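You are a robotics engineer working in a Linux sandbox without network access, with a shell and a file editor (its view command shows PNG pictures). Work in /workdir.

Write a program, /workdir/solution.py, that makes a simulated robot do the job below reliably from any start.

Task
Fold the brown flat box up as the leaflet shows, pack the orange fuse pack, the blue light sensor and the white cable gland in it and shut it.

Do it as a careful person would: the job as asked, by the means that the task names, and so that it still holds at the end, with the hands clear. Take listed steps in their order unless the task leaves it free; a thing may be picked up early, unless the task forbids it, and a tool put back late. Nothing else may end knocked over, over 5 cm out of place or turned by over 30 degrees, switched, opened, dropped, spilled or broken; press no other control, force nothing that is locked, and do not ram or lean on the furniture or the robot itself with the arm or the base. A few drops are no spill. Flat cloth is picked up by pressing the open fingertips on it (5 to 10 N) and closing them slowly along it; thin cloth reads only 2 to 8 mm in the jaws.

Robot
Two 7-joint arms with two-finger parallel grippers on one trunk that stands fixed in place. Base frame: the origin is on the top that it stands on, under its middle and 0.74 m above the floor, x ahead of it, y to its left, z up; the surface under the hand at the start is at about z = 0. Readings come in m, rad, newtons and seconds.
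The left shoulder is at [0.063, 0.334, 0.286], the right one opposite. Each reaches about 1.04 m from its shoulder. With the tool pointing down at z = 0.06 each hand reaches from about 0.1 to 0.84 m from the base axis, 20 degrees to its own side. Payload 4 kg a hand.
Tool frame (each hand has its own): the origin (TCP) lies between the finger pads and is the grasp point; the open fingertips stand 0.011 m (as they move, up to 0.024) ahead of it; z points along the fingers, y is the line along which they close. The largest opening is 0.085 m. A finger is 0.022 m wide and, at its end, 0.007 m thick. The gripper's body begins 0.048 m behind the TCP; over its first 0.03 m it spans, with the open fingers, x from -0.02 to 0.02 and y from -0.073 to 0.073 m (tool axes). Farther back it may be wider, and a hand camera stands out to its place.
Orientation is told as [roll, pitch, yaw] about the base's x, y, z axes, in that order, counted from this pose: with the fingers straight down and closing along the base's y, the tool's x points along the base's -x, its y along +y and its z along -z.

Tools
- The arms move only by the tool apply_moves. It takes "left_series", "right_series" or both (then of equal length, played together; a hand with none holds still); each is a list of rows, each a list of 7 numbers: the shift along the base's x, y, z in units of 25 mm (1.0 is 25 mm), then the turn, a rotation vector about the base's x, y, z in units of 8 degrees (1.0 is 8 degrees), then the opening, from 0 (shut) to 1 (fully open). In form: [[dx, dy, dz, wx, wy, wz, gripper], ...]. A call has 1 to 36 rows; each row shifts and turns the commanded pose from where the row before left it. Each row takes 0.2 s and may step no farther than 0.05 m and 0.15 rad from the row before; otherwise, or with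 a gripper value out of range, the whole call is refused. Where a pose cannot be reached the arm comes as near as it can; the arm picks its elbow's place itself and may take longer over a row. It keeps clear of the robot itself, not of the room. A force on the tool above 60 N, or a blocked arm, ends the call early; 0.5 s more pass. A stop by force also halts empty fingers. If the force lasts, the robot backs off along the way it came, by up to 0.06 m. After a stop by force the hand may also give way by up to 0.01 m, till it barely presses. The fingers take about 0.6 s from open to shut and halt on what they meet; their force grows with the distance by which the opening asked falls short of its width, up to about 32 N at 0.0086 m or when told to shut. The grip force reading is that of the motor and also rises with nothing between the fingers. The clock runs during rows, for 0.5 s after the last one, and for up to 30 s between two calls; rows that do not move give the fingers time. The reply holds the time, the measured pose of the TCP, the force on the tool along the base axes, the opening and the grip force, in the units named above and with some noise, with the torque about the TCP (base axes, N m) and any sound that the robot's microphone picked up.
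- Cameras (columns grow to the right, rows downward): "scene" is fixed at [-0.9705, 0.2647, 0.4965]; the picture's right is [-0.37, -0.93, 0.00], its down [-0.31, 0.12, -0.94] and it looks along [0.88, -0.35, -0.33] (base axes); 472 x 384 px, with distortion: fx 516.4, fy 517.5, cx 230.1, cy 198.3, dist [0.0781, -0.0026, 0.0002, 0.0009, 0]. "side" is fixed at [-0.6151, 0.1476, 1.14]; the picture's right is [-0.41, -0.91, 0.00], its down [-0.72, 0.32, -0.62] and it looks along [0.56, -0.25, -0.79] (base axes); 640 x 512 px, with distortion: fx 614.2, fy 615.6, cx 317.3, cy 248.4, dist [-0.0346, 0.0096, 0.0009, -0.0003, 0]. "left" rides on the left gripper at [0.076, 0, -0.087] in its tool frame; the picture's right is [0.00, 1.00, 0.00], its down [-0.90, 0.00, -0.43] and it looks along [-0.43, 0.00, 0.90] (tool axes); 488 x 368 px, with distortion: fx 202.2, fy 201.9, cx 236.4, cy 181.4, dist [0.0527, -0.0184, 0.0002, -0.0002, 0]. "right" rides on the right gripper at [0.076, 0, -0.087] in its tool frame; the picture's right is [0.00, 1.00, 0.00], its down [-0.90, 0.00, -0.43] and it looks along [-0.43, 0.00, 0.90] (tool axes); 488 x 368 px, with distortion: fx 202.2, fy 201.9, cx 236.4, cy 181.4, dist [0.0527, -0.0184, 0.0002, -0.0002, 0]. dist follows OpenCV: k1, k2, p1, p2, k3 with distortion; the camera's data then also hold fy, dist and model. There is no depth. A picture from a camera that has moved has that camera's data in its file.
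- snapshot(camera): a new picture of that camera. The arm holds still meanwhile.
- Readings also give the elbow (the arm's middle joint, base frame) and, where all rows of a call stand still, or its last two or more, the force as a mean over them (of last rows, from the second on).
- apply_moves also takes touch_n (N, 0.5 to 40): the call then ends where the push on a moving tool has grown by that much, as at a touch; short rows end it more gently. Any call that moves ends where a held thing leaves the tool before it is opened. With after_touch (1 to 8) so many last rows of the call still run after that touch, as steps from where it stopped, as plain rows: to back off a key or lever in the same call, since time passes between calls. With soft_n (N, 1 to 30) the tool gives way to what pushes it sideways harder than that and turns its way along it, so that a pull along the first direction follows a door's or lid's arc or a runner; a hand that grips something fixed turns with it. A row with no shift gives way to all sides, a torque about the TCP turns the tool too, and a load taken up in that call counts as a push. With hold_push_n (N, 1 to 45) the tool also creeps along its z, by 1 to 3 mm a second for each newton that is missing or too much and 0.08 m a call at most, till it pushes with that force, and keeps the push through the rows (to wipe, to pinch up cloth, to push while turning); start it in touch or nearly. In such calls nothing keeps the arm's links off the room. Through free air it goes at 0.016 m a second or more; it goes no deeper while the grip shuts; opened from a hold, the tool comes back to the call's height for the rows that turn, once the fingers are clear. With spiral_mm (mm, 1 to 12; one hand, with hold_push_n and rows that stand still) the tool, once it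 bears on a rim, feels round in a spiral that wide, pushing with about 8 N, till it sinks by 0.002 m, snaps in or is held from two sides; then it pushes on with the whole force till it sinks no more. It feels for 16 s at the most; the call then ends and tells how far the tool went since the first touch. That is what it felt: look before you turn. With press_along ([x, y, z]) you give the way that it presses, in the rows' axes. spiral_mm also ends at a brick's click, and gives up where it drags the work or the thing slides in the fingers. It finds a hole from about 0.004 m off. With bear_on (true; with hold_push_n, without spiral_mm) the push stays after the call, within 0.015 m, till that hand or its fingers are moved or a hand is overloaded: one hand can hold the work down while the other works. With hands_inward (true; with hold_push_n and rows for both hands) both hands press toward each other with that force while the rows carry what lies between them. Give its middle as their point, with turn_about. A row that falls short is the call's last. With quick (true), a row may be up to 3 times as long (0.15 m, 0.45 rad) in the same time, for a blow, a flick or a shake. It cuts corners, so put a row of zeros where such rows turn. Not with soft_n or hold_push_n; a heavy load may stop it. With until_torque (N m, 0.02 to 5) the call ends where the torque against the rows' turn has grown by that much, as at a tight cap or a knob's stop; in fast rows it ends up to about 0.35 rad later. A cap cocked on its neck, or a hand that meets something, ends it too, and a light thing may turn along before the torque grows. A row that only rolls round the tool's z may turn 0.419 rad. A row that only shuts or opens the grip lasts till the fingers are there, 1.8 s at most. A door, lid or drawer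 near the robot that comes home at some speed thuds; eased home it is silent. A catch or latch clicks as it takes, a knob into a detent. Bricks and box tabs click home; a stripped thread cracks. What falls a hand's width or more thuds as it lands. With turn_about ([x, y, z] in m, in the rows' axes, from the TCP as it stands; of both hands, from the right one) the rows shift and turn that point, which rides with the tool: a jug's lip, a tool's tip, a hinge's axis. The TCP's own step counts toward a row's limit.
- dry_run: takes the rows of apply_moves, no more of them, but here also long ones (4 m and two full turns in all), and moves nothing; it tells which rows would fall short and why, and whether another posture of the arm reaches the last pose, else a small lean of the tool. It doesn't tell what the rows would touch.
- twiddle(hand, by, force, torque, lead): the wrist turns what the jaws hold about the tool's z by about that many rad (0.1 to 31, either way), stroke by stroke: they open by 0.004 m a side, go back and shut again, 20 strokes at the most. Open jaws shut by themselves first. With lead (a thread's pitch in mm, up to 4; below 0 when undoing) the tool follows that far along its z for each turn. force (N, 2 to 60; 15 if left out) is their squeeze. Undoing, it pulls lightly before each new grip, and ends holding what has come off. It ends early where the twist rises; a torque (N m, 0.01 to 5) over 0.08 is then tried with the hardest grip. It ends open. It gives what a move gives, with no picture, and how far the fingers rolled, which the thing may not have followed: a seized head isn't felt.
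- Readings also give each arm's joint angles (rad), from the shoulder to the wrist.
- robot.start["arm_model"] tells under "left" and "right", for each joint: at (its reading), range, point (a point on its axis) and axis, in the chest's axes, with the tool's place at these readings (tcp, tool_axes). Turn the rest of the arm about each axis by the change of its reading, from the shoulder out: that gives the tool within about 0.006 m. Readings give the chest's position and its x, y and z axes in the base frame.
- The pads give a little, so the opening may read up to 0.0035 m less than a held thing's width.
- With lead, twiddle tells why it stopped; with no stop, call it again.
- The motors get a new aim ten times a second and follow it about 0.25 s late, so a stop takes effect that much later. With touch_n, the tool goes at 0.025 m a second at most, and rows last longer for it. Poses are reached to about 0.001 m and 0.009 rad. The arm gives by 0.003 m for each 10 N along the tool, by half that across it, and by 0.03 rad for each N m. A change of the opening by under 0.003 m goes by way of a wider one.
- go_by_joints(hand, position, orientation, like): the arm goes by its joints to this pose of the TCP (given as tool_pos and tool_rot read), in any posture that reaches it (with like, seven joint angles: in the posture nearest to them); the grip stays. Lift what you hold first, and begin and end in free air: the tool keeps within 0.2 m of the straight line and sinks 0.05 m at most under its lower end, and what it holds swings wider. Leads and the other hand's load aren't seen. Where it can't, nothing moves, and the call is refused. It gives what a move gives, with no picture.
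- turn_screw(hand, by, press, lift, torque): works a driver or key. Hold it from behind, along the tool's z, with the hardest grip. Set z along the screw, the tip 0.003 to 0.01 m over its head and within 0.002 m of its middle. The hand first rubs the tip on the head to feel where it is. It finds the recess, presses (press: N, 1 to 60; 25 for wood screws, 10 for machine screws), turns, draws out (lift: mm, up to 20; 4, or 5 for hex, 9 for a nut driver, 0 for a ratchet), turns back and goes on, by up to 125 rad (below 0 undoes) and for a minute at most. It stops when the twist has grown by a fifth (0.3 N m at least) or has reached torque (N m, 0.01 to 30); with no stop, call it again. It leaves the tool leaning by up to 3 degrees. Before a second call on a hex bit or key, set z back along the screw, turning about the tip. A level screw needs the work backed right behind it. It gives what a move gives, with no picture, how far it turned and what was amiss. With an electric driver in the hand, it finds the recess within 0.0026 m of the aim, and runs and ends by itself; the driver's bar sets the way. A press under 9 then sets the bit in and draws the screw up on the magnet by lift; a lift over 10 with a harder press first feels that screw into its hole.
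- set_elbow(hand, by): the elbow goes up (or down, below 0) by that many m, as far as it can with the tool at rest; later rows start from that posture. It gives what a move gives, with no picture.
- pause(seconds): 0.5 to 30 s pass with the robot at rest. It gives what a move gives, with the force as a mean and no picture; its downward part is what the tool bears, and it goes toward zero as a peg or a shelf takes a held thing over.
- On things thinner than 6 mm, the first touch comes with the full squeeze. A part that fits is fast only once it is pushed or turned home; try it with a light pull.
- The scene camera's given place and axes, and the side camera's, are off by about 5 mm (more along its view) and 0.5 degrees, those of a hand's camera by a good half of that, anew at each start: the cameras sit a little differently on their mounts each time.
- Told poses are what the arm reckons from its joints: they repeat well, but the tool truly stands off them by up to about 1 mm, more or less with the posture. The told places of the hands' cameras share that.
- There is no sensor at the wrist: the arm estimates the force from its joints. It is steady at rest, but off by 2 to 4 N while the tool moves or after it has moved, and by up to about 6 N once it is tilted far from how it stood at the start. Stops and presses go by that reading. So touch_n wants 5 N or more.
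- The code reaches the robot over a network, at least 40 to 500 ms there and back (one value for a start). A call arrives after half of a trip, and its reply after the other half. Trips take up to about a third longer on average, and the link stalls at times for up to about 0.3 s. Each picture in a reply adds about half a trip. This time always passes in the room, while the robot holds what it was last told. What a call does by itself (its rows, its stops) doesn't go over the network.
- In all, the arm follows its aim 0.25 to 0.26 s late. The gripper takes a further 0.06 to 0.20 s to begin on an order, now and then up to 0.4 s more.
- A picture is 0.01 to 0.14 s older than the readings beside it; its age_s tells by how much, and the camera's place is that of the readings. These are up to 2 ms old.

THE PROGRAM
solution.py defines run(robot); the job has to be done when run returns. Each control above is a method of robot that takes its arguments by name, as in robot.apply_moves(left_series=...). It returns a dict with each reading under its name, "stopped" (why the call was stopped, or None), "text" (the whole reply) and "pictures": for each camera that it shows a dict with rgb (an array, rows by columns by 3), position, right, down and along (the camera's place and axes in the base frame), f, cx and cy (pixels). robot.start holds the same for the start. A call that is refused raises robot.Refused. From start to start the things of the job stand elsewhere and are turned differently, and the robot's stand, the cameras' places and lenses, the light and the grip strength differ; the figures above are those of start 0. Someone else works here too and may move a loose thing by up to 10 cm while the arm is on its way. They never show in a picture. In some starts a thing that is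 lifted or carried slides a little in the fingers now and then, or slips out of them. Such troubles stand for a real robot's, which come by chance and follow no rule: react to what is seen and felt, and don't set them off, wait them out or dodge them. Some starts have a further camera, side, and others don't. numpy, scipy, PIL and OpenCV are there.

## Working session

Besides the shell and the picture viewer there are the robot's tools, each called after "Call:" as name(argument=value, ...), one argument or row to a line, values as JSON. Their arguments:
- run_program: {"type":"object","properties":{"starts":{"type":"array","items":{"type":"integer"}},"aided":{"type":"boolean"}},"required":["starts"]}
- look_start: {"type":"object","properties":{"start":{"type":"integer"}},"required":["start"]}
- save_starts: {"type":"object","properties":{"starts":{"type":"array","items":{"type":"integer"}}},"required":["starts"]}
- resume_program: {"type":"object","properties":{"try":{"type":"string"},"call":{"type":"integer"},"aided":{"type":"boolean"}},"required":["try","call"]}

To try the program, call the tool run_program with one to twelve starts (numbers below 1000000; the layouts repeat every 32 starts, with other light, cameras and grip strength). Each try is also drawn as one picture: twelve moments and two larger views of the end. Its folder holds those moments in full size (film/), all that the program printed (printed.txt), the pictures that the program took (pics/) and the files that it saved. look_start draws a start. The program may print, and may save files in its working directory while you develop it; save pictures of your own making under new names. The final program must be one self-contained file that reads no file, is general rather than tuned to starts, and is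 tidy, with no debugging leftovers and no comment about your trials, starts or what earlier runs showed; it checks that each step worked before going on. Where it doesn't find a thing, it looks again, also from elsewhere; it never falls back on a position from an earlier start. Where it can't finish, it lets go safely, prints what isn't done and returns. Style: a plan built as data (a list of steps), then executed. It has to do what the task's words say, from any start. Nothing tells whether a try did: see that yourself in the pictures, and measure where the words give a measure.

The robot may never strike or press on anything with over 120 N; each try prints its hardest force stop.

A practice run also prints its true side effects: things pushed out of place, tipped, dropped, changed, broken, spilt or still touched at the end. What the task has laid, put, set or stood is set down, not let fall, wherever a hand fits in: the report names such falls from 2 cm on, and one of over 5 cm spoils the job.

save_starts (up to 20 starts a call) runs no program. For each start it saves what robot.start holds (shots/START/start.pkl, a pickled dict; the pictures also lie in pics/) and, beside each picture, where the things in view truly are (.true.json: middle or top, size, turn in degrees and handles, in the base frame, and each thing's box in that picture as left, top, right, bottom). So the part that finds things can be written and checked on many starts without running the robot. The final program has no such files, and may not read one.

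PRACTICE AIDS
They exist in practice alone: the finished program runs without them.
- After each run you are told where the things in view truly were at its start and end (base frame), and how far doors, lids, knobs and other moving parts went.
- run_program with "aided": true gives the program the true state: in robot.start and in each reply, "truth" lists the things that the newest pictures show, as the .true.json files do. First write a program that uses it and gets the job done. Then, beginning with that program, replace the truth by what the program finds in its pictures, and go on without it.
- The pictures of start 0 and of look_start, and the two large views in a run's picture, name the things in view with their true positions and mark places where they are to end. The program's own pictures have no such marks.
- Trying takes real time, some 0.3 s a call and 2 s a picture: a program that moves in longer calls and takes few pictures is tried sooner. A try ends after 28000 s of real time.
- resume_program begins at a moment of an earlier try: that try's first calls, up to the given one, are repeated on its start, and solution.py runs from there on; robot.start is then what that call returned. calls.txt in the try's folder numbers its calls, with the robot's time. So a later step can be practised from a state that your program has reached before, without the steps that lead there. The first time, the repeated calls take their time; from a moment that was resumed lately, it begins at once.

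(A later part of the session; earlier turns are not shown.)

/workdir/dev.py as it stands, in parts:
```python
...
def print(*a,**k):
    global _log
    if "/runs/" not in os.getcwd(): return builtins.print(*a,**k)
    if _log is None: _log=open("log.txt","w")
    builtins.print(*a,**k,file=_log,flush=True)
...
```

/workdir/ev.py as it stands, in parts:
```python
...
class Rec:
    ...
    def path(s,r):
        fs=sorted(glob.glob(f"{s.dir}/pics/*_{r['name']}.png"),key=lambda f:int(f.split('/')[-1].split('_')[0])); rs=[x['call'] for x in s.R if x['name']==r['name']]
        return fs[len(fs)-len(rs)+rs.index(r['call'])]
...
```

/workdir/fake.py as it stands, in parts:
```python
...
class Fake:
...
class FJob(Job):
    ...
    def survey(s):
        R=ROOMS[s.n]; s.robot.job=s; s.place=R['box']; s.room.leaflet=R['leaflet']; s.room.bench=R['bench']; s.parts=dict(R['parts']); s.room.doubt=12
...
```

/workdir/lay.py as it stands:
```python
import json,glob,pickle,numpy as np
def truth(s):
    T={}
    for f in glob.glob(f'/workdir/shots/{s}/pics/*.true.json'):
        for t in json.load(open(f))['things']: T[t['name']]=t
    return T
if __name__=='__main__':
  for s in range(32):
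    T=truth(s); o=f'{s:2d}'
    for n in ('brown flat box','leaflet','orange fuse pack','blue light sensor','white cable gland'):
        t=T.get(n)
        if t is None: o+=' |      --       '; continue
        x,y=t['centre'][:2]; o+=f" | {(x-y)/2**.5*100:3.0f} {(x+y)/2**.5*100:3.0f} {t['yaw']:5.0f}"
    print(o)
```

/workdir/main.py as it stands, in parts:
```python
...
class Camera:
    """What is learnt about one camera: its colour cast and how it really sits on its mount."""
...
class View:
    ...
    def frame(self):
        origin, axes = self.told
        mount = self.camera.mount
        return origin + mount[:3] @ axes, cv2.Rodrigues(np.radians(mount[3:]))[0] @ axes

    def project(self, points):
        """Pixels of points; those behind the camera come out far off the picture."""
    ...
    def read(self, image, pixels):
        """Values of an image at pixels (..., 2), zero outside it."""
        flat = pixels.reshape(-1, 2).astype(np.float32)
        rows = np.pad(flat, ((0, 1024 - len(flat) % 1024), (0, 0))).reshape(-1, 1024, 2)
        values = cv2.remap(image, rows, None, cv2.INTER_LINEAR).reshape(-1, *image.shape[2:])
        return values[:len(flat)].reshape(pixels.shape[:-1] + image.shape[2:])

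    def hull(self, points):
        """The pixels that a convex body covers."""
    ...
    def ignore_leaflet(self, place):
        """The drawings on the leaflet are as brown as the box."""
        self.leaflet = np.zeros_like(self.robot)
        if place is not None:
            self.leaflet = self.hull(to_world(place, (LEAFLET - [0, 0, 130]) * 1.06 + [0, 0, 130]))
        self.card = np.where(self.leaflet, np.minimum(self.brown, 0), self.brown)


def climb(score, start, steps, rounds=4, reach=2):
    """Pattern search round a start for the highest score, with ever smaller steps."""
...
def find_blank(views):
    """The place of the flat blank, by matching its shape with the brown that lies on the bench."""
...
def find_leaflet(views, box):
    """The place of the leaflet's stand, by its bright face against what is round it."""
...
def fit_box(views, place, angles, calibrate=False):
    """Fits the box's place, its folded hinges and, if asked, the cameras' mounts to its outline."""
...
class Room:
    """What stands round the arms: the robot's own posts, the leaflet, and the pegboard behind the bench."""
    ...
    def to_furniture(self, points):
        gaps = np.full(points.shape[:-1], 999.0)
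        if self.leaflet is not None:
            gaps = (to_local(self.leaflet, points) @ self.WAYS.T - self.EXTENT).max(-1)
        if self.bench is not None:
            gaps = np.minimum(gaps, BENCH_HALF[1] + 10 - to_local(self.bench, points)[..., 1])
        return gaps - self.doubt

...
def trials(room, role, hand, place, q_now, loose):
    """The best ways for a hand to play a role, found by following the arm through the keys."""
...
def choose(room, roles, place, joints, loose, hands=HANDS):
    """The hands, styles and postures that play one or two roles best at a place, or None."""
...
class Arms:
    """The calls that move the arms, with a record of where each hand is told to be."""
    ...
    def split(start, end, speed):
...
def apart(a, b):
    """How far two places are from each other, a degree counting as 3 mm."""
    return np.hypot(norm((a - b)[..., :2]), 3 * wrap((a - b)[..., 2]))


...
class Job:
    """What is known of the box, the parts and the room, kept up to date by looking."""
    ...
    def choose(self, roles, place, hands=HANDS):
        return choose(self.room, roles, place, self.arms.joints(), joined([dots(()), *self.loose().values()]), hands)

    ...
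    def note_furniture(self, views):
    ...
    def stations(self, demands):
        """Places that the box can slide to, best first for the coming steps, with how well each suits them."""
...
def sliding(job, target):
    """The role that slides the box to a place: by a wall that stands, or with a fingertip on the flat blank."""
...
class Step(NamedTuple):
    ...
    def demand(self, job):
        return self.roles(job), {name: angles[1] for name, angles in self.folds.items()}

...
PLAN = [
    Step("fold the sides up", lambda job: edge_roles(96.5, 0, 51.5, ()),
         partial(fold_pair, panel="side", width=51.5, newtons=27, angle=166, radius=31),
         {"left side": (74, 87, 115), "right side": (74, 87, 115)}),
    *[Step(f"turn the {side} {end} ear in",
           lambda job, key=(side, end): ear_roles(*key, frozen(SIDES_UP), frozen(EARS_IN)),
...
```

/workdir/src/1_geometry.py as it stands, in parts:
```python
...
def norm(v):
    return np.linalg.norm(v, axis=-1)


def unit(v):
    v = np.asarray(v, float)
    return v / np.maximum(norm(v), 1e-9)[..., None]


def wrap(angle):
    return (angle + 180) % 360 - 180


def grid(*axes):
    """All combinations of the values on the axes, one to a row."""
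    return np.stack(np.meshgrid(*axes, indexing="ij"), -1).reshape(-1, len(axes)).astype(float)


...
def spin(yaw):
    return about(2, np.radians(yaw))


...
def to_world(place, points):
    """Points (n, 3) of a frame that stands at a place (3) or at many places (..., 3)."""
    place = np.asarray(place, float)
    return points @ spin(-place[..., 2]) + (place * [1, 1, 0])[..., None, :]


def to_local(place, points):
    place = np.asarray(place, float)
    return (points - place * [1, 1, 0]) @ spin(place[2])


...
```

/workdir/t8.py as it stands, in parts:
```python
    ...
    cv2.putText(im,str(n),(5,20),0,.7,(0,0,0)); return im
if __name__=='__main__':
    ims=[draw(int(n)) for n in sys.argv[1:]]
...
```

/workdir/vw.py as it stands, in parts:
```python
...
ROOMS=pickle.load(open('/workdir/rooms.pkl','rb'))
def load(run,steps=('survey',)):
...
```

```bash
cd /workdir && cp runs/070_start86/views.pkl /tmp/v86.pkl && python3 - <<'E'
from vw import *
np.set_printoptions(precision=1,suppress=True)
rec=pickle.load(open('/tmp/v86.pkl','rb'))
files=['000_scene','000_right','000_left','000_side','008_left','011_left','015_right','018_right','019_scene','020_side']
for run in('069_start86','070_start86'):
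    job=Job.__new__(Job); job.room=Room(); job.cameras={}; job.arms=Arms.__new__(Arms); job.arms.carrying=False
    def view(i):
        r=rec[i]; p=json.load(open(f'runs/{run}/pics/{files[i]}.json')); p['rgb']=np.array(Image.open(f'runs/{run}/pics/{files[i]}.png').convert('RGB'))
        if r['name'] not in job.cameras: job.cameras[r['name']]=Camera(r['name'],p)
        job.arms.readings=r['readings']; return job.view(r['name'],p)
    V=[view(i) for i in range(4)]; job.place=find_blank(V); job.note_furniture(V); print(job.room.leaflet,job.room.bench)
    V=[view(i) for i in range(4,10)]; job.place=fit_box(V,find_blank(V),{},calibrate=True).place; job.note_furniture(V); print(job.room.leaflet,job.room.bench)
    print(job.room.to_furniture(np.array([[-280,13,240.],[-229,41,178]])))
E
```

```text
[-226.5 -123.5   86.8] [  -9.3 -206.3   90.2]
[-188.6 -226.8 -303.6] [ -27.9 -194.6 -272.6]
[68.8 71.1]
[-226.5 -123.5   86.8] [  -9.3 -206.3   90.2]
[-222.1 -125.9   87. ] [ -11.5 -206.    90. ]
[-34.8 -48.4]
```

```bash
cd /workdir && cat > lset.py <<'E'
from vw import *
import sys
out=[]
for run in sorted(os.listdir('runs')):
    f=f'runs/{run}/views.pkl'
    if not os.path.exists(f): continue
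    try: rec=pickle.load(open(f,'rb'))
    except Exception as e: continue
    n=sum(r['step']=='survey' for r in rec)
    if n>=7: out.append((run,int(run.split('start')[1].split('_')[0]),n))
seen={}
for run,s,n in out: seen.setdefault(s,[]).append((run,n))
print(len(out),len(seen)); print({s:v[-1] for s,v in sorted(seen.items())})
E
python3 lset.py; ls shots | tr '\n' ' '; grep -l "leaflet" -r shots/*/pics/*.true.json | cut -d/ -f2 | sort -un | tr '\n' ' '
```

```text
50 31
{1: ('063_start1', 10), 2: ('066_start2', 10), 3: ('057_start3', 10), 4: ('063_start4', 10), 5: ('063_start5', 10), 7: ('057_start7', 10), 8: ('063_start8', 17), 9: ('051_start9', 10), 10: ('057_start10', 10), 13: ('063_start13', 10), 14: ('049_start14', 10), 16: ('063_start16', 10), 19: ('063_start19', 10), 20: ('050_start20', 10), 21: ('066_start21', 10), 22: ('063_start22', 10), 23: ('049_start23', 10), 31: ('057_start31', 10), 32: ('066_start32', 10), 35: ('066_start35', 10), 38: ('066_start38', 10), 39: ('066_start39', 10), 41: ('066_start41', 10), 42: ('066_start42', 10), 43: ('066_start43', 10), 44: ('066_start44', 10), 46: ('066_start46', 10), 63: ('066_start63', 10), 69: ('070_start69', 10), 72: ('070_start72', 10), 86: ('070_start86', 10)}
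0 1 10 11 12 13 14 15 16 17 18 19 2 20 21 22 23 24 25 26 27 28 29 3 30 31 4 5 6 7 8 9 0 1 2 3 4 5 6 7 9 10 11 12 13 14 15 16 17 18 19 20 23 24 25 26 27 28 29 30 
```

```bash
cd /workdir && cat > lset.py <<'E'
from vw import *
import sys
def runs():
    out=[]
    for run in sorted(os.listdir('runs')):
        f=f'runs/{run}/views.pkl'
        if os.path.exists(f):
            rec=pickle.load(open(f,'rb'))
            if sum(r['step']=='survey' for r in rec)>=7: out.append(run)
    return out
def get(run):
    if run=='069_start86':
        rec=pickle.load(open('runs/070_start86/views.pkl','rb'))
        files=['000_scene','000_right','000_left','000_side','008_left','011_left','015_right','018_right','019_scene','020_side']
        job=Job.__new__(Job); job.room=Room(); job.cameras={}; job.arms=Arms.__new__(Arms); job.arms.carrying=False; V=[]
        for r,f in zip(rec,files):
            p=json.load(open(f'runs/{run}/pics/{f}.json')); p['rgb']=np.array(Image.open(f'runs/{run}/pics/{f}.png').convert('RGB'))
            if r['name'] not in job.cameras: job.cameras[r['name']]=Camera(r['name'],p)
            job.arms.readings=r['readings']; V.append(job.view(r['name'],p)); V[-1].rec=r
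    else: V=load(run)
    A=[v for v in V if v.rec['call']==0]; B=[v for v in V if v.rec['call']>0]
    k=max(i for i,v in enumerate(B) if not v.camera.on_hand and i<8); B=B[:k+1]
    return A,B,ROOMS[int(run.split('start')[1].split('_')[0])%32]
if __name__=='__main__':
    np.set_printoptions(precision=0,suppress=True); C={}
    for run in runs()+['069_start86']:
        try: A,B,R=get(run)
        except Exception as e: print(run,'skip',repr(e)); continue
        p0=find_blank(A); p0=R['box'] if p0 is None else p0
        l0=find_leaflet(A,p0)
        for v in B: v.ignore_leaflet(l0)
        p=fit_box(B,R['box'],{},calibrate=True).place
        l1=find_leaflet(B,p)
        C[run]=dict(p0=p0,p=p,mounts={v.rec['name']:v.camera.mount for v in A})
        e=lambda l: None if l is None else np.r_[to_local(R['leaflet'],l*[1,1,0])[:2],wrap(l[2]-R['leaflet'][2])]
        print(run,len(A),len(B),e(l0),e(l1),flush=True)
    pickle.dump(C,open('lset.pkl','wb'))
E
time python3 lset.py
```

```text
049_start1 4 6 [-5. -1. -0.] [-4.  6.  1.]
049_start14 4 6 [-2.  3.  2.] [ 1.  2. -0.]
049_start23 4 6 [1. 1. 0.] [-4.  3.  0.]
049_start4 4 6 [-5.  1. -0.] [-4.  1. -0.]
050_start13 4 6 [-6. -3.  1.] [1. 0. 1.]
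050_start20 4 6 [ 1.  0. -1.] [-1.  2. -0.]
050_start22 4 6 [ 2. -1.  0.] [-8. 11.  6.]
050_start4 4 6 [-5.  1. -0.] [-4.  1.  0.]
051_start1 4 6 [-5. -1. -0.] [-1.  3.  0.]
051_start13 4 6 [-6. -3.  1.] [ 3. -0.  1.]
051_start2 4 6 [1. 3. 0.] [ 0.  3. -0.]
051_start22 4 6 [ 2. -1.  0.] [-8. 11.  6.]
051_start3 4 6 [-2.  7.  2.] [-4.  1.  0.]
051_start4 4 6 [-5.  1. -0.] [-4.  1. -0.]
051_start7 4 6 [-12.  10.  -1.] [-3.  1. -0.]
051_start9 4 6 [-21.  -1.  -0.] [-1.  3. -1.]
057_start1 4 6 [-5. -1. -0.] [-1.  3.  0.]
057_start10 4 6 [-2. -3.  1.] [-1.  2.  0.]
057_start2 4 6 [1. 3. 0.] [ 0.  3. -0.]
057_start21 4 6 [ 1.  1. -0.] [-13. -23.  -2.]
057_start22 4 6 [ 2. -1.  0.] [-8. 10.  6.]
057_start3 4 6 [-2.  7.  2.] [-4.  1.  0.]
057_start31 4 6 [2. 0. 0.] [ 4. -0. -0.]
057_start7 4 6 [-12.  10.  -1.] [-4.  1. -0.]
057_start8 4 6 [0. 0. 0.] [-20. -29.  -1.]
063_start1 4 6 [-5. -1. -0.] [-1.  3.  0.]
063_start13 4 6 [-6. -3.  1.] [1. 0. 1.]
063_start16 4 6 [-7. -3.  0.] [-4.  3.  0.]
063_start19 4 6 [ 1.  0. -0.] [1. 1. 0.]
063_start2 4 6 [1. 3. 0.] [3. 2. 0.]
063_start21 4 6 [ 1.  1. -0.] [19. -7.  4.]
063_start22 4 6 [ 2. -1.  0.] [-8. 11.  6.]
063_start4 4 6 [-5.  1. -0.] [-4.  1. -0.]
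063_start5 4 6 [-3.  3.  0.] [-3.  1. -0.]
063_start8 4 6 [0. 0. 0.] [-21. -30.  -1.]
066_start2 4 6 [1. 3. 0.] [1. 1. 0.]
066_start21 4 6 [ 1.  1. -0.] [-19. -24.  -2.]
066_start32 4 6 [-3. -3.  1.] [-1.  1. -0.]
066_start35 4 6 [-6. 14. -2.] [-0.  1. -0.]
066_start38 4 6 [21.  4.  0.] [2. 2. 0.]
066_start39 4 6 [-9. 14. -0.] [-3.  1.  0.]
066_start41 4 6 [-1. -3. -1.] [-1.  2. -1.]
066_start42 4 6 [ 37.  53. -13.] [-4.  2. -0.]
066_start43 4 6 [-1. -3. -1.] [ 3.  0. -1.]
066_start44 4 6 [-6. -1. -0.] [-5.  2.  0.]
066_start46 4 6 [12. -5. -0.] [1. 2. 0.]
066_start63 4 6 [ 4. -2. -0.] [-85.   6.   1.]
070_start69 4 6 [-8.  0. -0.] [-1.  2. -0.]
070_start72 4 6 [-29. -19.  -2.] [-26. -32.  -1.]
070_start86 4 6 [19. -3.  0.] [17. -8.  0.]
069_start86 4 6 [19. -3.  0.] [-82. -47. -30.]
real	1m31.555s
user	2m1.002s
sys	0m6.094s
```

```bash
cd /workdir && python3 - <<'E'
import pickle,numpy as np
R=pickle.load(open('rooms.pkl','rb')); print(R[8]['leaflet'],R[21]['leaflet'],R[31]['leaflet'],R[22]['leaflet'])
R[8]['leaflet']=np.array([-199.,-256,78]); pickle.dump(R,open('rooms.pkl','wb'))
E
cat > l2.py <<'E'
from lset import *
np.set_printoptions(precision=0,suppress=True)
C=pickle.load(open('lset.pkl','rb'))
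def scorer(views, box):
    middle = LEAFLET_FACE.mean(0)
    edge, ways = rim(LEAFLET_FACE, 45)
    out = np.cross(ways, unit(np.cross(*np.diff(LEAFLET_FACE[:3], axis=0))))
    inner = middle + (edge - middle) * np.resize([0.35, 0.7, 0.88], len(edge))[:, None]
    papers = []
    for view in views:
        level = np.median(view.shade[(view.shade > np.log(50)) & (np.abs(view.warmth) < 0.2)])
        paper = np.maximum(np.clip((view.shade - level - 0.28) / 0.1, -1, 1), view.brown) * view.clear
        for name in PANELS:
            paper[view.hull(to_world(box, PANELS[name].corners))] = -0.5
        papers.append(cv2.GaussianBlur(paper.astype(np.float32), (0, 0), 2))
    def fronts(view, places):
        return ((view.frame()[0][:2] - places[:, :2]) * spin(places[:, 2])[:, :2, 1]).sum(1) < 0.5 * view.frame()[0][2]
    def filled(places):
        probes = to_world(places, np.vstack([inner, edge + 35 * out]))
        weights = np.repeat([1, -0.7], len(edge)) / len(edge)
        return sum(view.read(paper, view.project(probes)) @ weights * fronts(view, places)
                   for view, paper in zip(views, papers) if not view.camera.on_hand)
    def outlined(places):
        total = 0
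        for view in views:
            a, b = (view.project(to_world(places, edge + k * out)) for k in (-5, 7))
            step = np.clip(view.read(view.shade, a) - view.read(view.shade, b), -0.4, 0.4)
            total = total + (step * view.read(view.clear, a) * view.read(view.clear, b)).mean(1) * fronts(view, places)
        return total + 0.2 * filled(places)
    return filled,outlined
def find(views,box):
    filled,outlined=scorer(views,box)
    spots = grid(np.arange(-720, 721, 40), np.arange(-720, 721, 40)) + box[:2]
    spots = spots[(norm(spots - box[:2]) > 220) & (norm(spots - box[:2]) < 720)]
    away = np.degrees(np.arctan2(*(spots - box[:2]).T[::-1])) - 90
    places = np.vstack([np.c_[spots, away + offset] for offset in np.arange(-72, 73, 12)])
    starts = [climb(filled, place, [15, 15, 5], 2)[0] for place in places[np.argsort(-filled(places))[:6]]]
    place, value = max((climb(outlined, start, [8, 8, 2.5]) for start in starts), key=lambda found: found[1])
    first=place,value
    near=place+grid(np.arange(-126,127,9),np.arange(-54,55,9),np.arange(-12,13,3))@spin(-place[2])
    place, value = max((climb(outlined, start, [4, 4, 1.5],3) for start in near[np.argsort(-outlined(near))[:5]]), key=lambda found: found[1])
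    return first,(place,value),outlined
if __name__=='__main__':
  for run in [r for r in C if r.split('start')[1] in('21','22','8','31','63','72','86','42','38','35','39','9','7','5') and r[:3]>='057']:
    A,B,R=get(run)
    e=lambda l: np.r_[to_local(R['leaflet'],l*[1,1,0])[:2],wrap(l[2]-R['leaflet'][2])]
    a0,a1,_=find(A,C[run]['p0'])
    for v in A: v.camera.mount=C[run]['mounts'][v.rec['name']]
    b0,b1,o=find(A+B,C[run]['p'])
    print(run,*[f'{e(p)} {v:.2f}' for p,v in(a0,a1,b0,b1)],'ref',round(climb(o,R['leaflet'],[2,2,1],2)[1],2),flush=True)
E
time python3 l2.py
```

```text
[-226.5        -225.5        -280.87755118] [-198.      -15.       87.9375] [-185.5        -35.5         85.1823813] [-231.         -142.5          86.69515353]
057_start21 [ 1.  1. -0.] 0.46 [ 1.  1. -0.] 0.46 [-19. -24.  -2.] 1.22 [-20. -24.  -2.] 1.23 ref 0.88
057_start22 [ 2. -1.  0.] 0.76 [ 2. -1.  0.] 0.76 [8. 0. 1.] 1.50 [19. -8.  1.] 1.52 ref 1.48
057_start31 [2. 0. 0.] 0.78 [1. 0. 0.] 0.79 [ 3. -0. -0.] 1.81 [ 3. -0. -0.] 1.81 ref 1.8
057_start7 [-12.  10.  -1.] 0.76 [-12.  10.  -1.] 0.76 [-3.  1. -0.] 2.91 [-3.  1. -0.] 2.91 ref 2.9
057_start8 [25. 33.  1.] 0.82 [24. 35.  0.] 0.82 [ 5.  4. -0.] 2.55 [ 5.  4. -0.] 2.55 ref 2.54
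063_start21 [ 1.  1. -0.] 0.46 [ 1.  1. -0.] 0.46 [-13. -23.  -2.] 1.10 [-20. -24.  -2.] 1.23 ref 0.88
063_start22 [ 2. -1.  0.] 0.76 [ 2. -1.  0.] 0.76 [19. -7.  1.] 1.51 [19. -8.  1.] 1.52 ref 1.48
063_start5 [-3.  3.  0.] 1.03 [-3.  3.  0.] 1.03 [-3.  1.  0.] 2.03 [-3.  0.  0.] 2.03 ref 2.03
063_start8 [25. 33.  1.] 0.82 [24. 35.  0.] 0.82 [4. 3. 0.] 2.55 [4. 3. 0.] 2.55 ref 2.55
066_start21 [ 1.  1. -0.] 0.46 [ 1.  1. -0.] 0.46 [-21. -24.  -2.] 1.19 [-21. -24.  -2.] 1.19 ref 0.83
066_start35 [-6. 14. -2.] 0.90 [ 2. 10.  1.] 0.91 [-0.  2. -0.] 3.10 [-0.  2. -0.] 3.10 ref 3.09
066_start38 [21.  4.  0.] 0.93 [-6.  5.  2.] 1.18 [ 1.  2. -0.] 3.01 [ 1.  2. -0.] 3.01 ref 3.0
066_start39 [-9. 14. -0.] 0.96 [-9. 14. -0.] 0.96 [-4.  2.  0.] 3.24 [-4.  2.  0.] 3.24 ref 3.24
066_start42 [ 37.  53. -13.] 0.60 [  9.  47. -17.] 0.61 [-1.  0.  0.] 2.75 [-1.  1.  0.] 2.75 ref 2.75
066_start63 [ 4. -2. -0.] 0.63 [ 4. -1. -0.] 0.63 [ 6.  2. -0.] 1.58 [ 6.  2. -0.] 1.59 ref 1.58
070_start72 [-4. 13. -1.] 0.75 [-4. 13. -1.] 0.75 [-1.  3.  0.] 1.97 [-1.  3.  0.] 1.97 ref 1.97
070_start86 [19. -3.  0.] 0.57 [19. -3.  0.] 0.57 [17. -8.  0.] 1.21 [17. -8.  0.] 1.21 ref 0.98
069_start86 [19. -3.  0.] 0.57 [19. -3.  0.] 0.57 [18. -8.  0.] 1.18 [17. -8.  0.] 1.18 ref 1.0
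real	0m37.617s
user	0m48.804s
sys	0m2.878s
```

View /workdir/runs/069_start69/film.png

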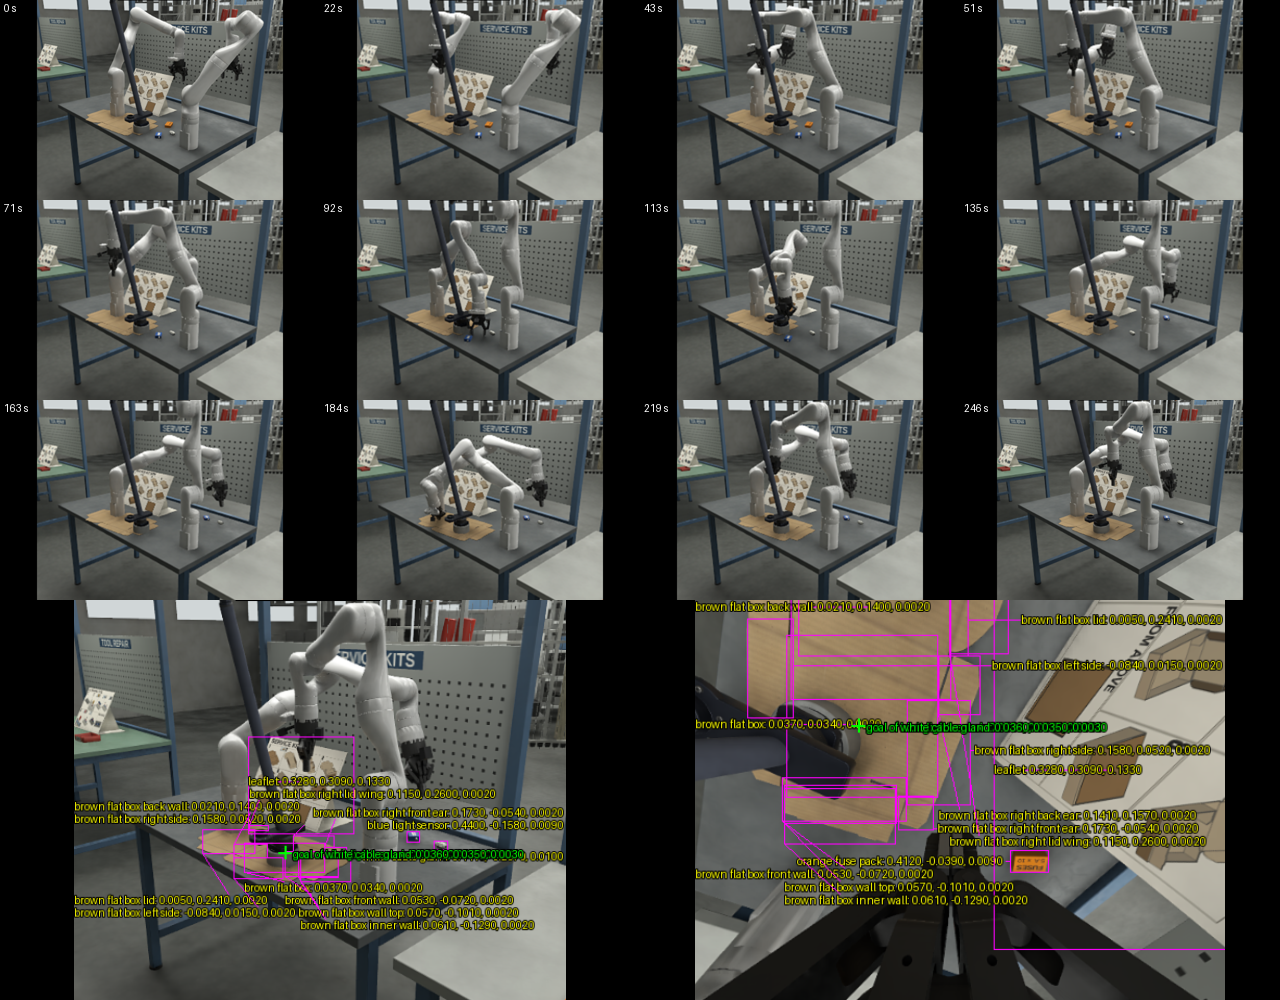

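```bash
cd /workdir && cat fake.py; grep -E "^==|>>|bring" runs/063_start5/log.txt | cut -c1-90 | head -50; cat runs/069_start69/calls.txt | awk '{printf "%s:%s:%s ",$1,$2,substr($4,1,2)}' | cut -c1-2000
```

```text
"""kinematic stand-in for the robot: tests the planner on all layouts"""
import sys,time,pickle,traceback
import main; from main import *
from lay import truth
np.set_printoptions(precision=0,suppress=True,linewidth=200)
ST=np.array([[1,-1],[1,1]])/2**.5
def st(p): return np.r_[ST@p[:2],wrap(p[2])]
def pl(t): return np.array([1000*t['centre'][0],1000*t['centre'][1],t['yaw']])
class Fake:
    class Refused(Exception): pass
    def __init__(s,n):
        s.start=pickle.load(open(f'shots/{n}/start.pkl','rb')); s.q={h:np.array(s.start[h+'_joint angles']) for h in HANDS}
        s.w={h:85. for h in HANDS}; s.cmd={h:links(h,s.q[h])[2:4] for h in HANDS}; s.t=0; s.held=0; s.worst={}; s.job=None
        s.start={**s.start,**s.read()}
    def read(s):
        r={'stopped':None,'text':'','clock':s.t}
        for h in HANDS:
            p,R=s.cmd[h]; r.update({h+'_tool_pos':p/1000,h+'_tool_rot':Rotation.from_matrix(R@TOOL_DOWN).as_euler('xyz'),h+'_gripper_width':max(s.w[h],s.held)/1000,h+'_wrist_force':[0,0,0],h+'_joint angles':s.q[h]})
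        return r
    def watch(s,h):
        b=body_balls(h,s.q[h],s.w[h]); o=OTHER[h]
        for k,v in (('joint',100*np.minimum(s.q[h]-JOINT_LOW,JOINT_HIGH-s.q[h]).min()),('room',s.job.room.gap(b)+s.job.room.doubt),('arms',b.gap(body_balls(o,s.q[o],s.w[o])))):
            s.worst[k]=round(min(s.worst.get(k,99),v))
    def apply_moves(s,**k):
        for h in HANDS:
            for row in k.get(h+'_series',[]):
                assert norm(np.array(row[:3]))<=2 and norm(np.array(row[3:6]))*8<=8.59
                p,R=s.cmd[h]; s.cmd[h]=p+25*np.array(row[:3]),cv2.Rodrigues(np.radians(8*np.array(row[3:6])))[0]@R; s.w[h]=85*row[6]
                for _ in range(2): s.q[h]=follow(h,s.q[h],*s.cmd[h],1)
            s.watch(h)
        s.t+=0.8+0.2*len(next(v for v in k.values() if isinstance(v,list))); return s.read()
    def pause(s,seconds): s.t+=seconds+.3; return s.read()
    def go_by_joints(s,hand,position,orientation,like):
        s.t+=1.5+np.abs(s.q[hand]-like).max(); s.q[hand]=np.array(like); s.cmd[hand]=links(hand,s.q[hand])[2:4]; s.watch(hand); return s.read()
Worker.press=lambda s,n:None
ROOMS=pickle.load(open('rooms.pkl','rb'))
class FJob(Job):
    def view(s,*a): return None
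    def glance(s,h): s.robot.t+=.5*len(h); return True
    def note_parts(s,v,names,*a): return {n:1 for n in names}
    def check(s,folds):
        if s.acted: s.angles={**s.angles,**{n:a[1] for n,a in folds.items()}}
        ok,s.acted=s.acted,False; return ok
    acted=False
    def survey(s):
        R=ROOMS[s.n]; s.robot.job=s; s.place=R['box']; s.room.leaflet=R['leaflet']; s.room.bench=R['bench']; s.parts=dict(R['parts']); s.room.doubt=12
    def shift_part(s,name,target,boxed=False):
        s.robot.held=PARTS[name].size[1]; a=s.parts[name]; h=super().shift_part(name,target,boxed); s.robot.held=0; s.arms.readings=s.robot.read()
        if not boxed: s.say('   park',name,st(a),st(s.parts[name]),h); s.count['park']+=1
        return h
    def begin(s,roles,path=()):
        w=super().begin(roles,path); c=s.last
        if len(path): s.count['slide']+=1
        else: s.acted=True
        s.say('   ', 'slide to '+str(st(path[-1])) if len(path) else 'at '+str(st(s.place)),f'ease {c.ease:.2f}',[(t.hand[0],t.role.styles.index(t.style),round(t.cost,2)) for t in c.trials]); 
        if not len(path): s.count['ease']=round(min(s.count['ease'],c.ease),2)
        return w
    def bring(s,c,*a):
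        s.last=c; ok=super().bring(c,*a); s.arms.clicks=2
        if not ok: s.count['nobring']=s.count.get('nobring',0)+1; s.say('    no way')
        return ok
def trial(n,verbose):
    r=Fake(n); job=FJob(r); job.n=n; job.count=dict(park=0,slide=0,ease=1); job.say=(lambda *a:print(*a,flush=True)) if verbose else lambda *a:None
    main.print=job.say; job.survey(); steps=list(PLAN); t0=time.time()
    while steps:
        job.say(steps[0].name,f't={r.t:.0f} cpu={time.time()-t0:.0f}')
        if not carry_out(job,steps): break
        steps.pop(0)
    print(n,'OK' if not steps else 'FAIL '+steps[0].name,job.count,r.worst,f't={r.t:.0f} cpu={time.time()-t0:.0f}',flush=True)
if __name__=='__main__':
    v=sys.argv[1]=='-v'
    for n in sys.argv[1+v:]:
        try: trial(int(n),v)
        except Exception: print(n,'CRASH',traceback.format_exc())
  bring ease 1.00 box [-102.  119.    8.] [('l', 31, 0.08, 'z', [0.0, 0.0, -1.0], 'x', [0.
  bring ease 1.00 box [-102.  119.    8.] [('l', 4, 0.13, 'z', [0.0, 0.0, -1.0], 'x', [-0.
  bring ease 1.00 box [-102.  119.    8.] [('r', 94, 0.03, 'z', [0.0, 0.0, -1.0], 'x', [0.
  bring ease 1.00 box [-102.  119.    8.] [('r', 4, 0.03, 'z', [0.0, 0.0, -1.0], 'x', [0.5
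== 0 fold the sides up call 18 t49 wall 77
  bring ease 1.00 box [-103.  117.    8.] [('l', 30, 0.36, 'z', [0.0, 0.0, -1.0], 'x', [-0
>> moving the orange fuse pack: the fingers are empty
  bring ease 1.00 box [-103.  117.    8.] [('l', 67, 0.01, 'z', [0.0, 0.0, -1.0], 'x', [-0
  bring ease 1.00 box [-103.  117.    8.] [('l', 30, 0.32, 'z', [0.0, 0.0, -1.0], 'x', [-0
  bring ease 0.95 box [-103.  117.    8.] [('l', 30, 0.32, 'z', [0.0, 0.0, -1.0], 'x', [-0
  bring ease 0.83 box [-103.  117.    8.] [('l', 42, 0.52, 'z', [-0.02, -0.26, -0.97], 'x'
  bring ease 0.10 box [-103.  117.    8.] [('r', 176, 0.27, 'z', [0.5, 0.29, -0.82], 'x', 
  bring ease 0.04 box [-4. 49.  9.] [('r', 163, 0.17, 'z', [0.34, -0.0, -0.94], 'x', [-0.9
>> fold the sides up: the hands do not reach the work
  bring ease 1.00 box [100. -17.  10.] [('l', 67, 0.02, 'z', [0.0, 0.0, -1.0], 'x', [-0.9,
>> fold the sides up: not yet as it should be
  bring ease 0.40 box [101. -15.  10.] [('l', 5, 0.17, 'z', [-0.57, 0.0, -0.82], 'x', [0.8
  bring ease 1.00 box [ 122. -157.    5.] [('l', 54, 0.08, 'z', [0.0, 0.0, -1.0], 'x', [-1
  bring ease 0.71 box [ 126. -111.    7.] [('l', 5, 0.18, 'z', [0.0, 0.0, -1.0], 'x', [-1.
  bring ease 1.00 box [ 127. -109.    7.] [('l', 49, 0.04, 'z', [0.0, 0.0, -1.0], 'x', [-0
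== 1 turn the left back ear in call 159 t403 wall 598
  bring ease 1.00 box [ 128. -106.    7.] [('l', 5, 0.06, 'z', [0.05, 0.0, -1.0], 'x', [0.
  bring ease 0.62 box [ 141. -141.   26.] [('l', 2, 0.12, 'z', [-0.26, 0.0, -0.97], 'x', [
  bring ease 1.00 box [ 141. -141.   26.] [('l', 58, 0.02, 'z', [0.0, 0.0, -1.0], 'x', [-1
  bring ease 0.72 box [ 170. -150.   26.] [('l', 8, 0.13, 'z', [-0.22, -0.13, -0.97], 'x',
== 2 turn the right back ear in call 206 t517 wall 762
  bring ease 0.62 box [ 172. -152.   26.] [('r', 48, 0.17, 'z', [0.53, -0.31, -0.79], 'x',
  bring ease 1.00 box [ 171. -153.   27.] [('l', 85, 0.07, 'z', [0.0, 0.0, -1.0], 'x', [-0
== 3 turn the left front ear in call 232 t590 wall 880
  bring ease 0.99 box [ 170. -153.   27.] [('l', 5, 0.08, 'z', [0.05, 0.0, -1.0], 'x', [0.
  bring ease 0.77 box [105. -88.  17.] [('r', 6, 0.18, 'z', [-0.62, 0.0, -0.79], 'x', [0.8
== 4 turn the right front ear in call 274 t698 wall 1035
  bring ease 0.54 box [106. -87.  17.] [('r', 46, 0.14, 'z', [0.39, -0.23, -0.89], 'x', [-
== 5 crease the front wall call 301 t769 wall 1163
  bring ease 1.00 box [105. -89.  17.] [('r', 0, 0.33, 'z', [0.0, 0.0, -1.0], 'x', [0.7, 0
  bring ease 1.00 box [105. -89.  17.] [('l', 15, 0.04, 'z', [-0.05, 0.0, -1.0], 'x', [0.0
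  bring ease 1.00 box [231.  83.  47.] [('l', 42, 0.13, 'z', [0.39, -0.23, -0.89], 'x', [-
== 6 roll the inner wall in and lock its tabs call 361 t929 wall 1435
  bring ease 0.79 box [230.  83.  48.] [('l', 42, 0.11, 'z', [0.39, -0.23, -0.89], 'x', [-
>> roll the inner wall in and lock its tabs: the inner wall jams
>> roll the inner wall in and lock its tabs: not yet as it should be
  bring ease 0.82 box [229.  84.  48.] [('l', 42, 0.11, 'z', [0.39, -0.23, -0.89], 'x', [-
>> roll the inner wall in and lock its tabs: not yet as it should be
  bring ease 1.00 box [230.  85.  48.] [('r', 0, 0.32, 'z', [0.0, 0.0, -1.0], 'x', [0.7, 0
  bring ease 1.00 box [230.  85.  48.] [('r', 10, 0.02, 'z', [-0.05, 0.0, -1.0], 'x', [0.0
  bring ease 0.76 box [420. -23.  18.] [('l', 16, 0.15, 'z', [-0.23, -0.39, -0.89], 'x', [
== 7 see that the left back ear is still in call 493 t1200 wall 1910
== 8 see that the right back ear is still in call 495 t1200 wall 1914
== 9 fold the lid's wings call 497 t1200 wall 1919
  bring ease 0.71 box [421. -23.  18.] [('l', 7, 0.16, 'z', [0.0, -0.21, -0.98], 'x', [-1.
1:3.2:ap 2:4.6:ap 3:7.6:ap 4:11.0:go 5:14.4:go 6:14.5:sn 7:22.4:go 8:22.5:sn 9:24.5:go 10:29.3:go 11:33.0:go 12:36.3:go 13:36.4:sn 14:43.4:go 15:43.5:sn 16:43.7:sn 17:43.9:sn 18:51.1:go 19:55.0:go 20:58.8:go 21:60.2:ap 22:60.3:sn 23:61.6:ap 24:65.0:ap 25:66.7:ap 26:71.3:ap 27:72.5:ap 28:73.9:ap 29:74.9:ap 30:76.3:ap 31:77.9:ap 32:82.1:go 33:86.2:go 34:87.2:ap 35:87.3:sn 36:88.7:ap 37:92.1:ap 38:93.5:ap 39:96.7:ap 40:99.0:go 41:100.9:go 42:101.0:sn 43:106.0:go 44:110.0:go 45:112.6:go 46:114.2:ap 47:114.2:sn 48:115.5:ap 49:118.9:ap 50:120.6:ap 51:127.8:ap 52:129.0:ap 53:130.4:ap 54:131.6:ap 55:133.0:ap 56:134.6:ap 57:140.3:go 58:141.3:ap 59:141.4:sn 60:143.1:go 61:143.2:sn 62:144.5:ap 63:147.9:ap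 64:149.1:ap 65:154.9:ap 66:156.1:ap 67:157.5:ap 68:158.7:ap 69:160.1:ap 70:161.9:ap 71:163.1:ap 72:169.0:go 73:170.9:go 74:171.0:sn 75:172.1:ap 76:173.2:ap 77:176.2:ap 78:177.7:ap 79:178.4:ap 80:179.2:ap 81:180.1:ap 82:184.4:ap 83:186.4:ap 84:186.6:sn 85:186.9:sn 86:187.1:sn 87:189.9:go 88:194.7:go 89:194.8:sn 90:201.4:go 91:206.6:go 92:206.7:sn 93:209.2:sn 94:209.4:sn 95:211.1:go 96:211.2:sn 97:218.8:go 98:221.7:go 99:221.8:sn 100:224.3:sn 101:224.5:sn 102:226.3:go 103:226.4:sn 104:228.3:sn 105:228.5:sn 106:230.2:go 107:230.3:sn 108:232.1:sn 109:232.3:sn 110:234.1:go 111:234.2:sn 112:235.9:sn 113:236.1:sn 114:237.9:go 115:238.0:sn 116:239.8:sn 117:239.9:sn 118:241.7:go 119:241.8:sn 120:243.6:sn 121:243.8:sn 122:245.5:go 123:245.6:sn 
```

```bash
cd /workdir && cat > d69.py <<'E'
from fake import *
r=Fake(5); job=FJob(r); job.n=5; job.count=dict(park=0,slide=0,ease=1); job.say=print; main.print=print; job.survey()
job.parts={'orange fuse pack':np.array([412.,-39,-150]),'blue light sensor':np.array([440.,-158,-134]),'white cable gland':np.array([441.,-267,-93])}
for p in ([10,155,8],[25,90,9],[37,34,9],[45,-20,9],[60,-80,9]):
  job.place=np.array(p,float)
  t=time.time(); dem=[s.demand(job) for s in PLAN[:6]]
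  places,w=job.stations(dem); print(p,len(places),round(time.time()-t,1))
  for k in range(6):
    if not len(places): break
    t=time.time(); there=job.choose(dem[0][0],places[0]); sl=job.choose([sliding(job,places[0])],job.place)
    print('  ',places[0],there and round(there.ease,2),sl and (round(sl.ease,2),round(sl.trials[0].cost,2),sl.trials[0].hand),round(time.time()-t,1))
    places = places[apart(places, places[0]) > 45]
E
python3 d69.py
```

```text
[10, 155, 8] 10 0.2
   [  40. -145.    8.] 0.2 (np.float64(0.16), np.float64(0.29), 'right') 0.2
   [  70. -205.    8.] 0.28 (np.float64(0.12), np.float64(0.29), 'right') 0.2
   [ 10. 515.   8.] None (np.float64(0.1), np.float64(0.24), 'left') 0.2
   [ -20. -115.    8.] 0.08 (np.float64(0.24), np.float64(0.36), 'right') 0.2
   [  10. -205.    8.] 0.24 (np.float64(0.21), np.float64(0.29), 'right') 0.2
[25, 90, 9] 8 0.1
   [  55. -150.    9.] 0.39 (np.float64(0.12), np.float64(0.34), 'right') 0.2
   [  -5. -150.    9.] 0.36 None 0.2
   [  55. -210.    9.] 0.24 (np.float64(0.09), np.float64(0.34), 'right') 0.2
   [ -5. 510.   9.] None (np.float64(0.01), np.float64(0.29), 'left') 0.2
[37, 34, 9] 9 0.1
   [  37. -146.    9.] 0.18 None 0.2
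   [  67. -206.    9.] 0.32 None 0.2
   [  7. 514.   9.] None None 0.1
[45, -20, 9] 10 0.1
   [  45. -140.    9.] 0.25 None 0.2
   [  45. -200.    9.] 0.35 None 0.1
   [ -15. -140.    9.] 0.21 None 0.2
[60, -80, 9] 12 0.1
   [  60. -140.    9.] 0.32 (np.float64(0.34), np.float64(0.19), 'left') 0.3
   [   0. -170.    9.] 0.69 (np.float64(0.4), np.float64(0.19), 'left') 0.2
   [  60. -200.    9.] 0.38 None 0.2
   [  0. 520.   9.] None None 0.1
```

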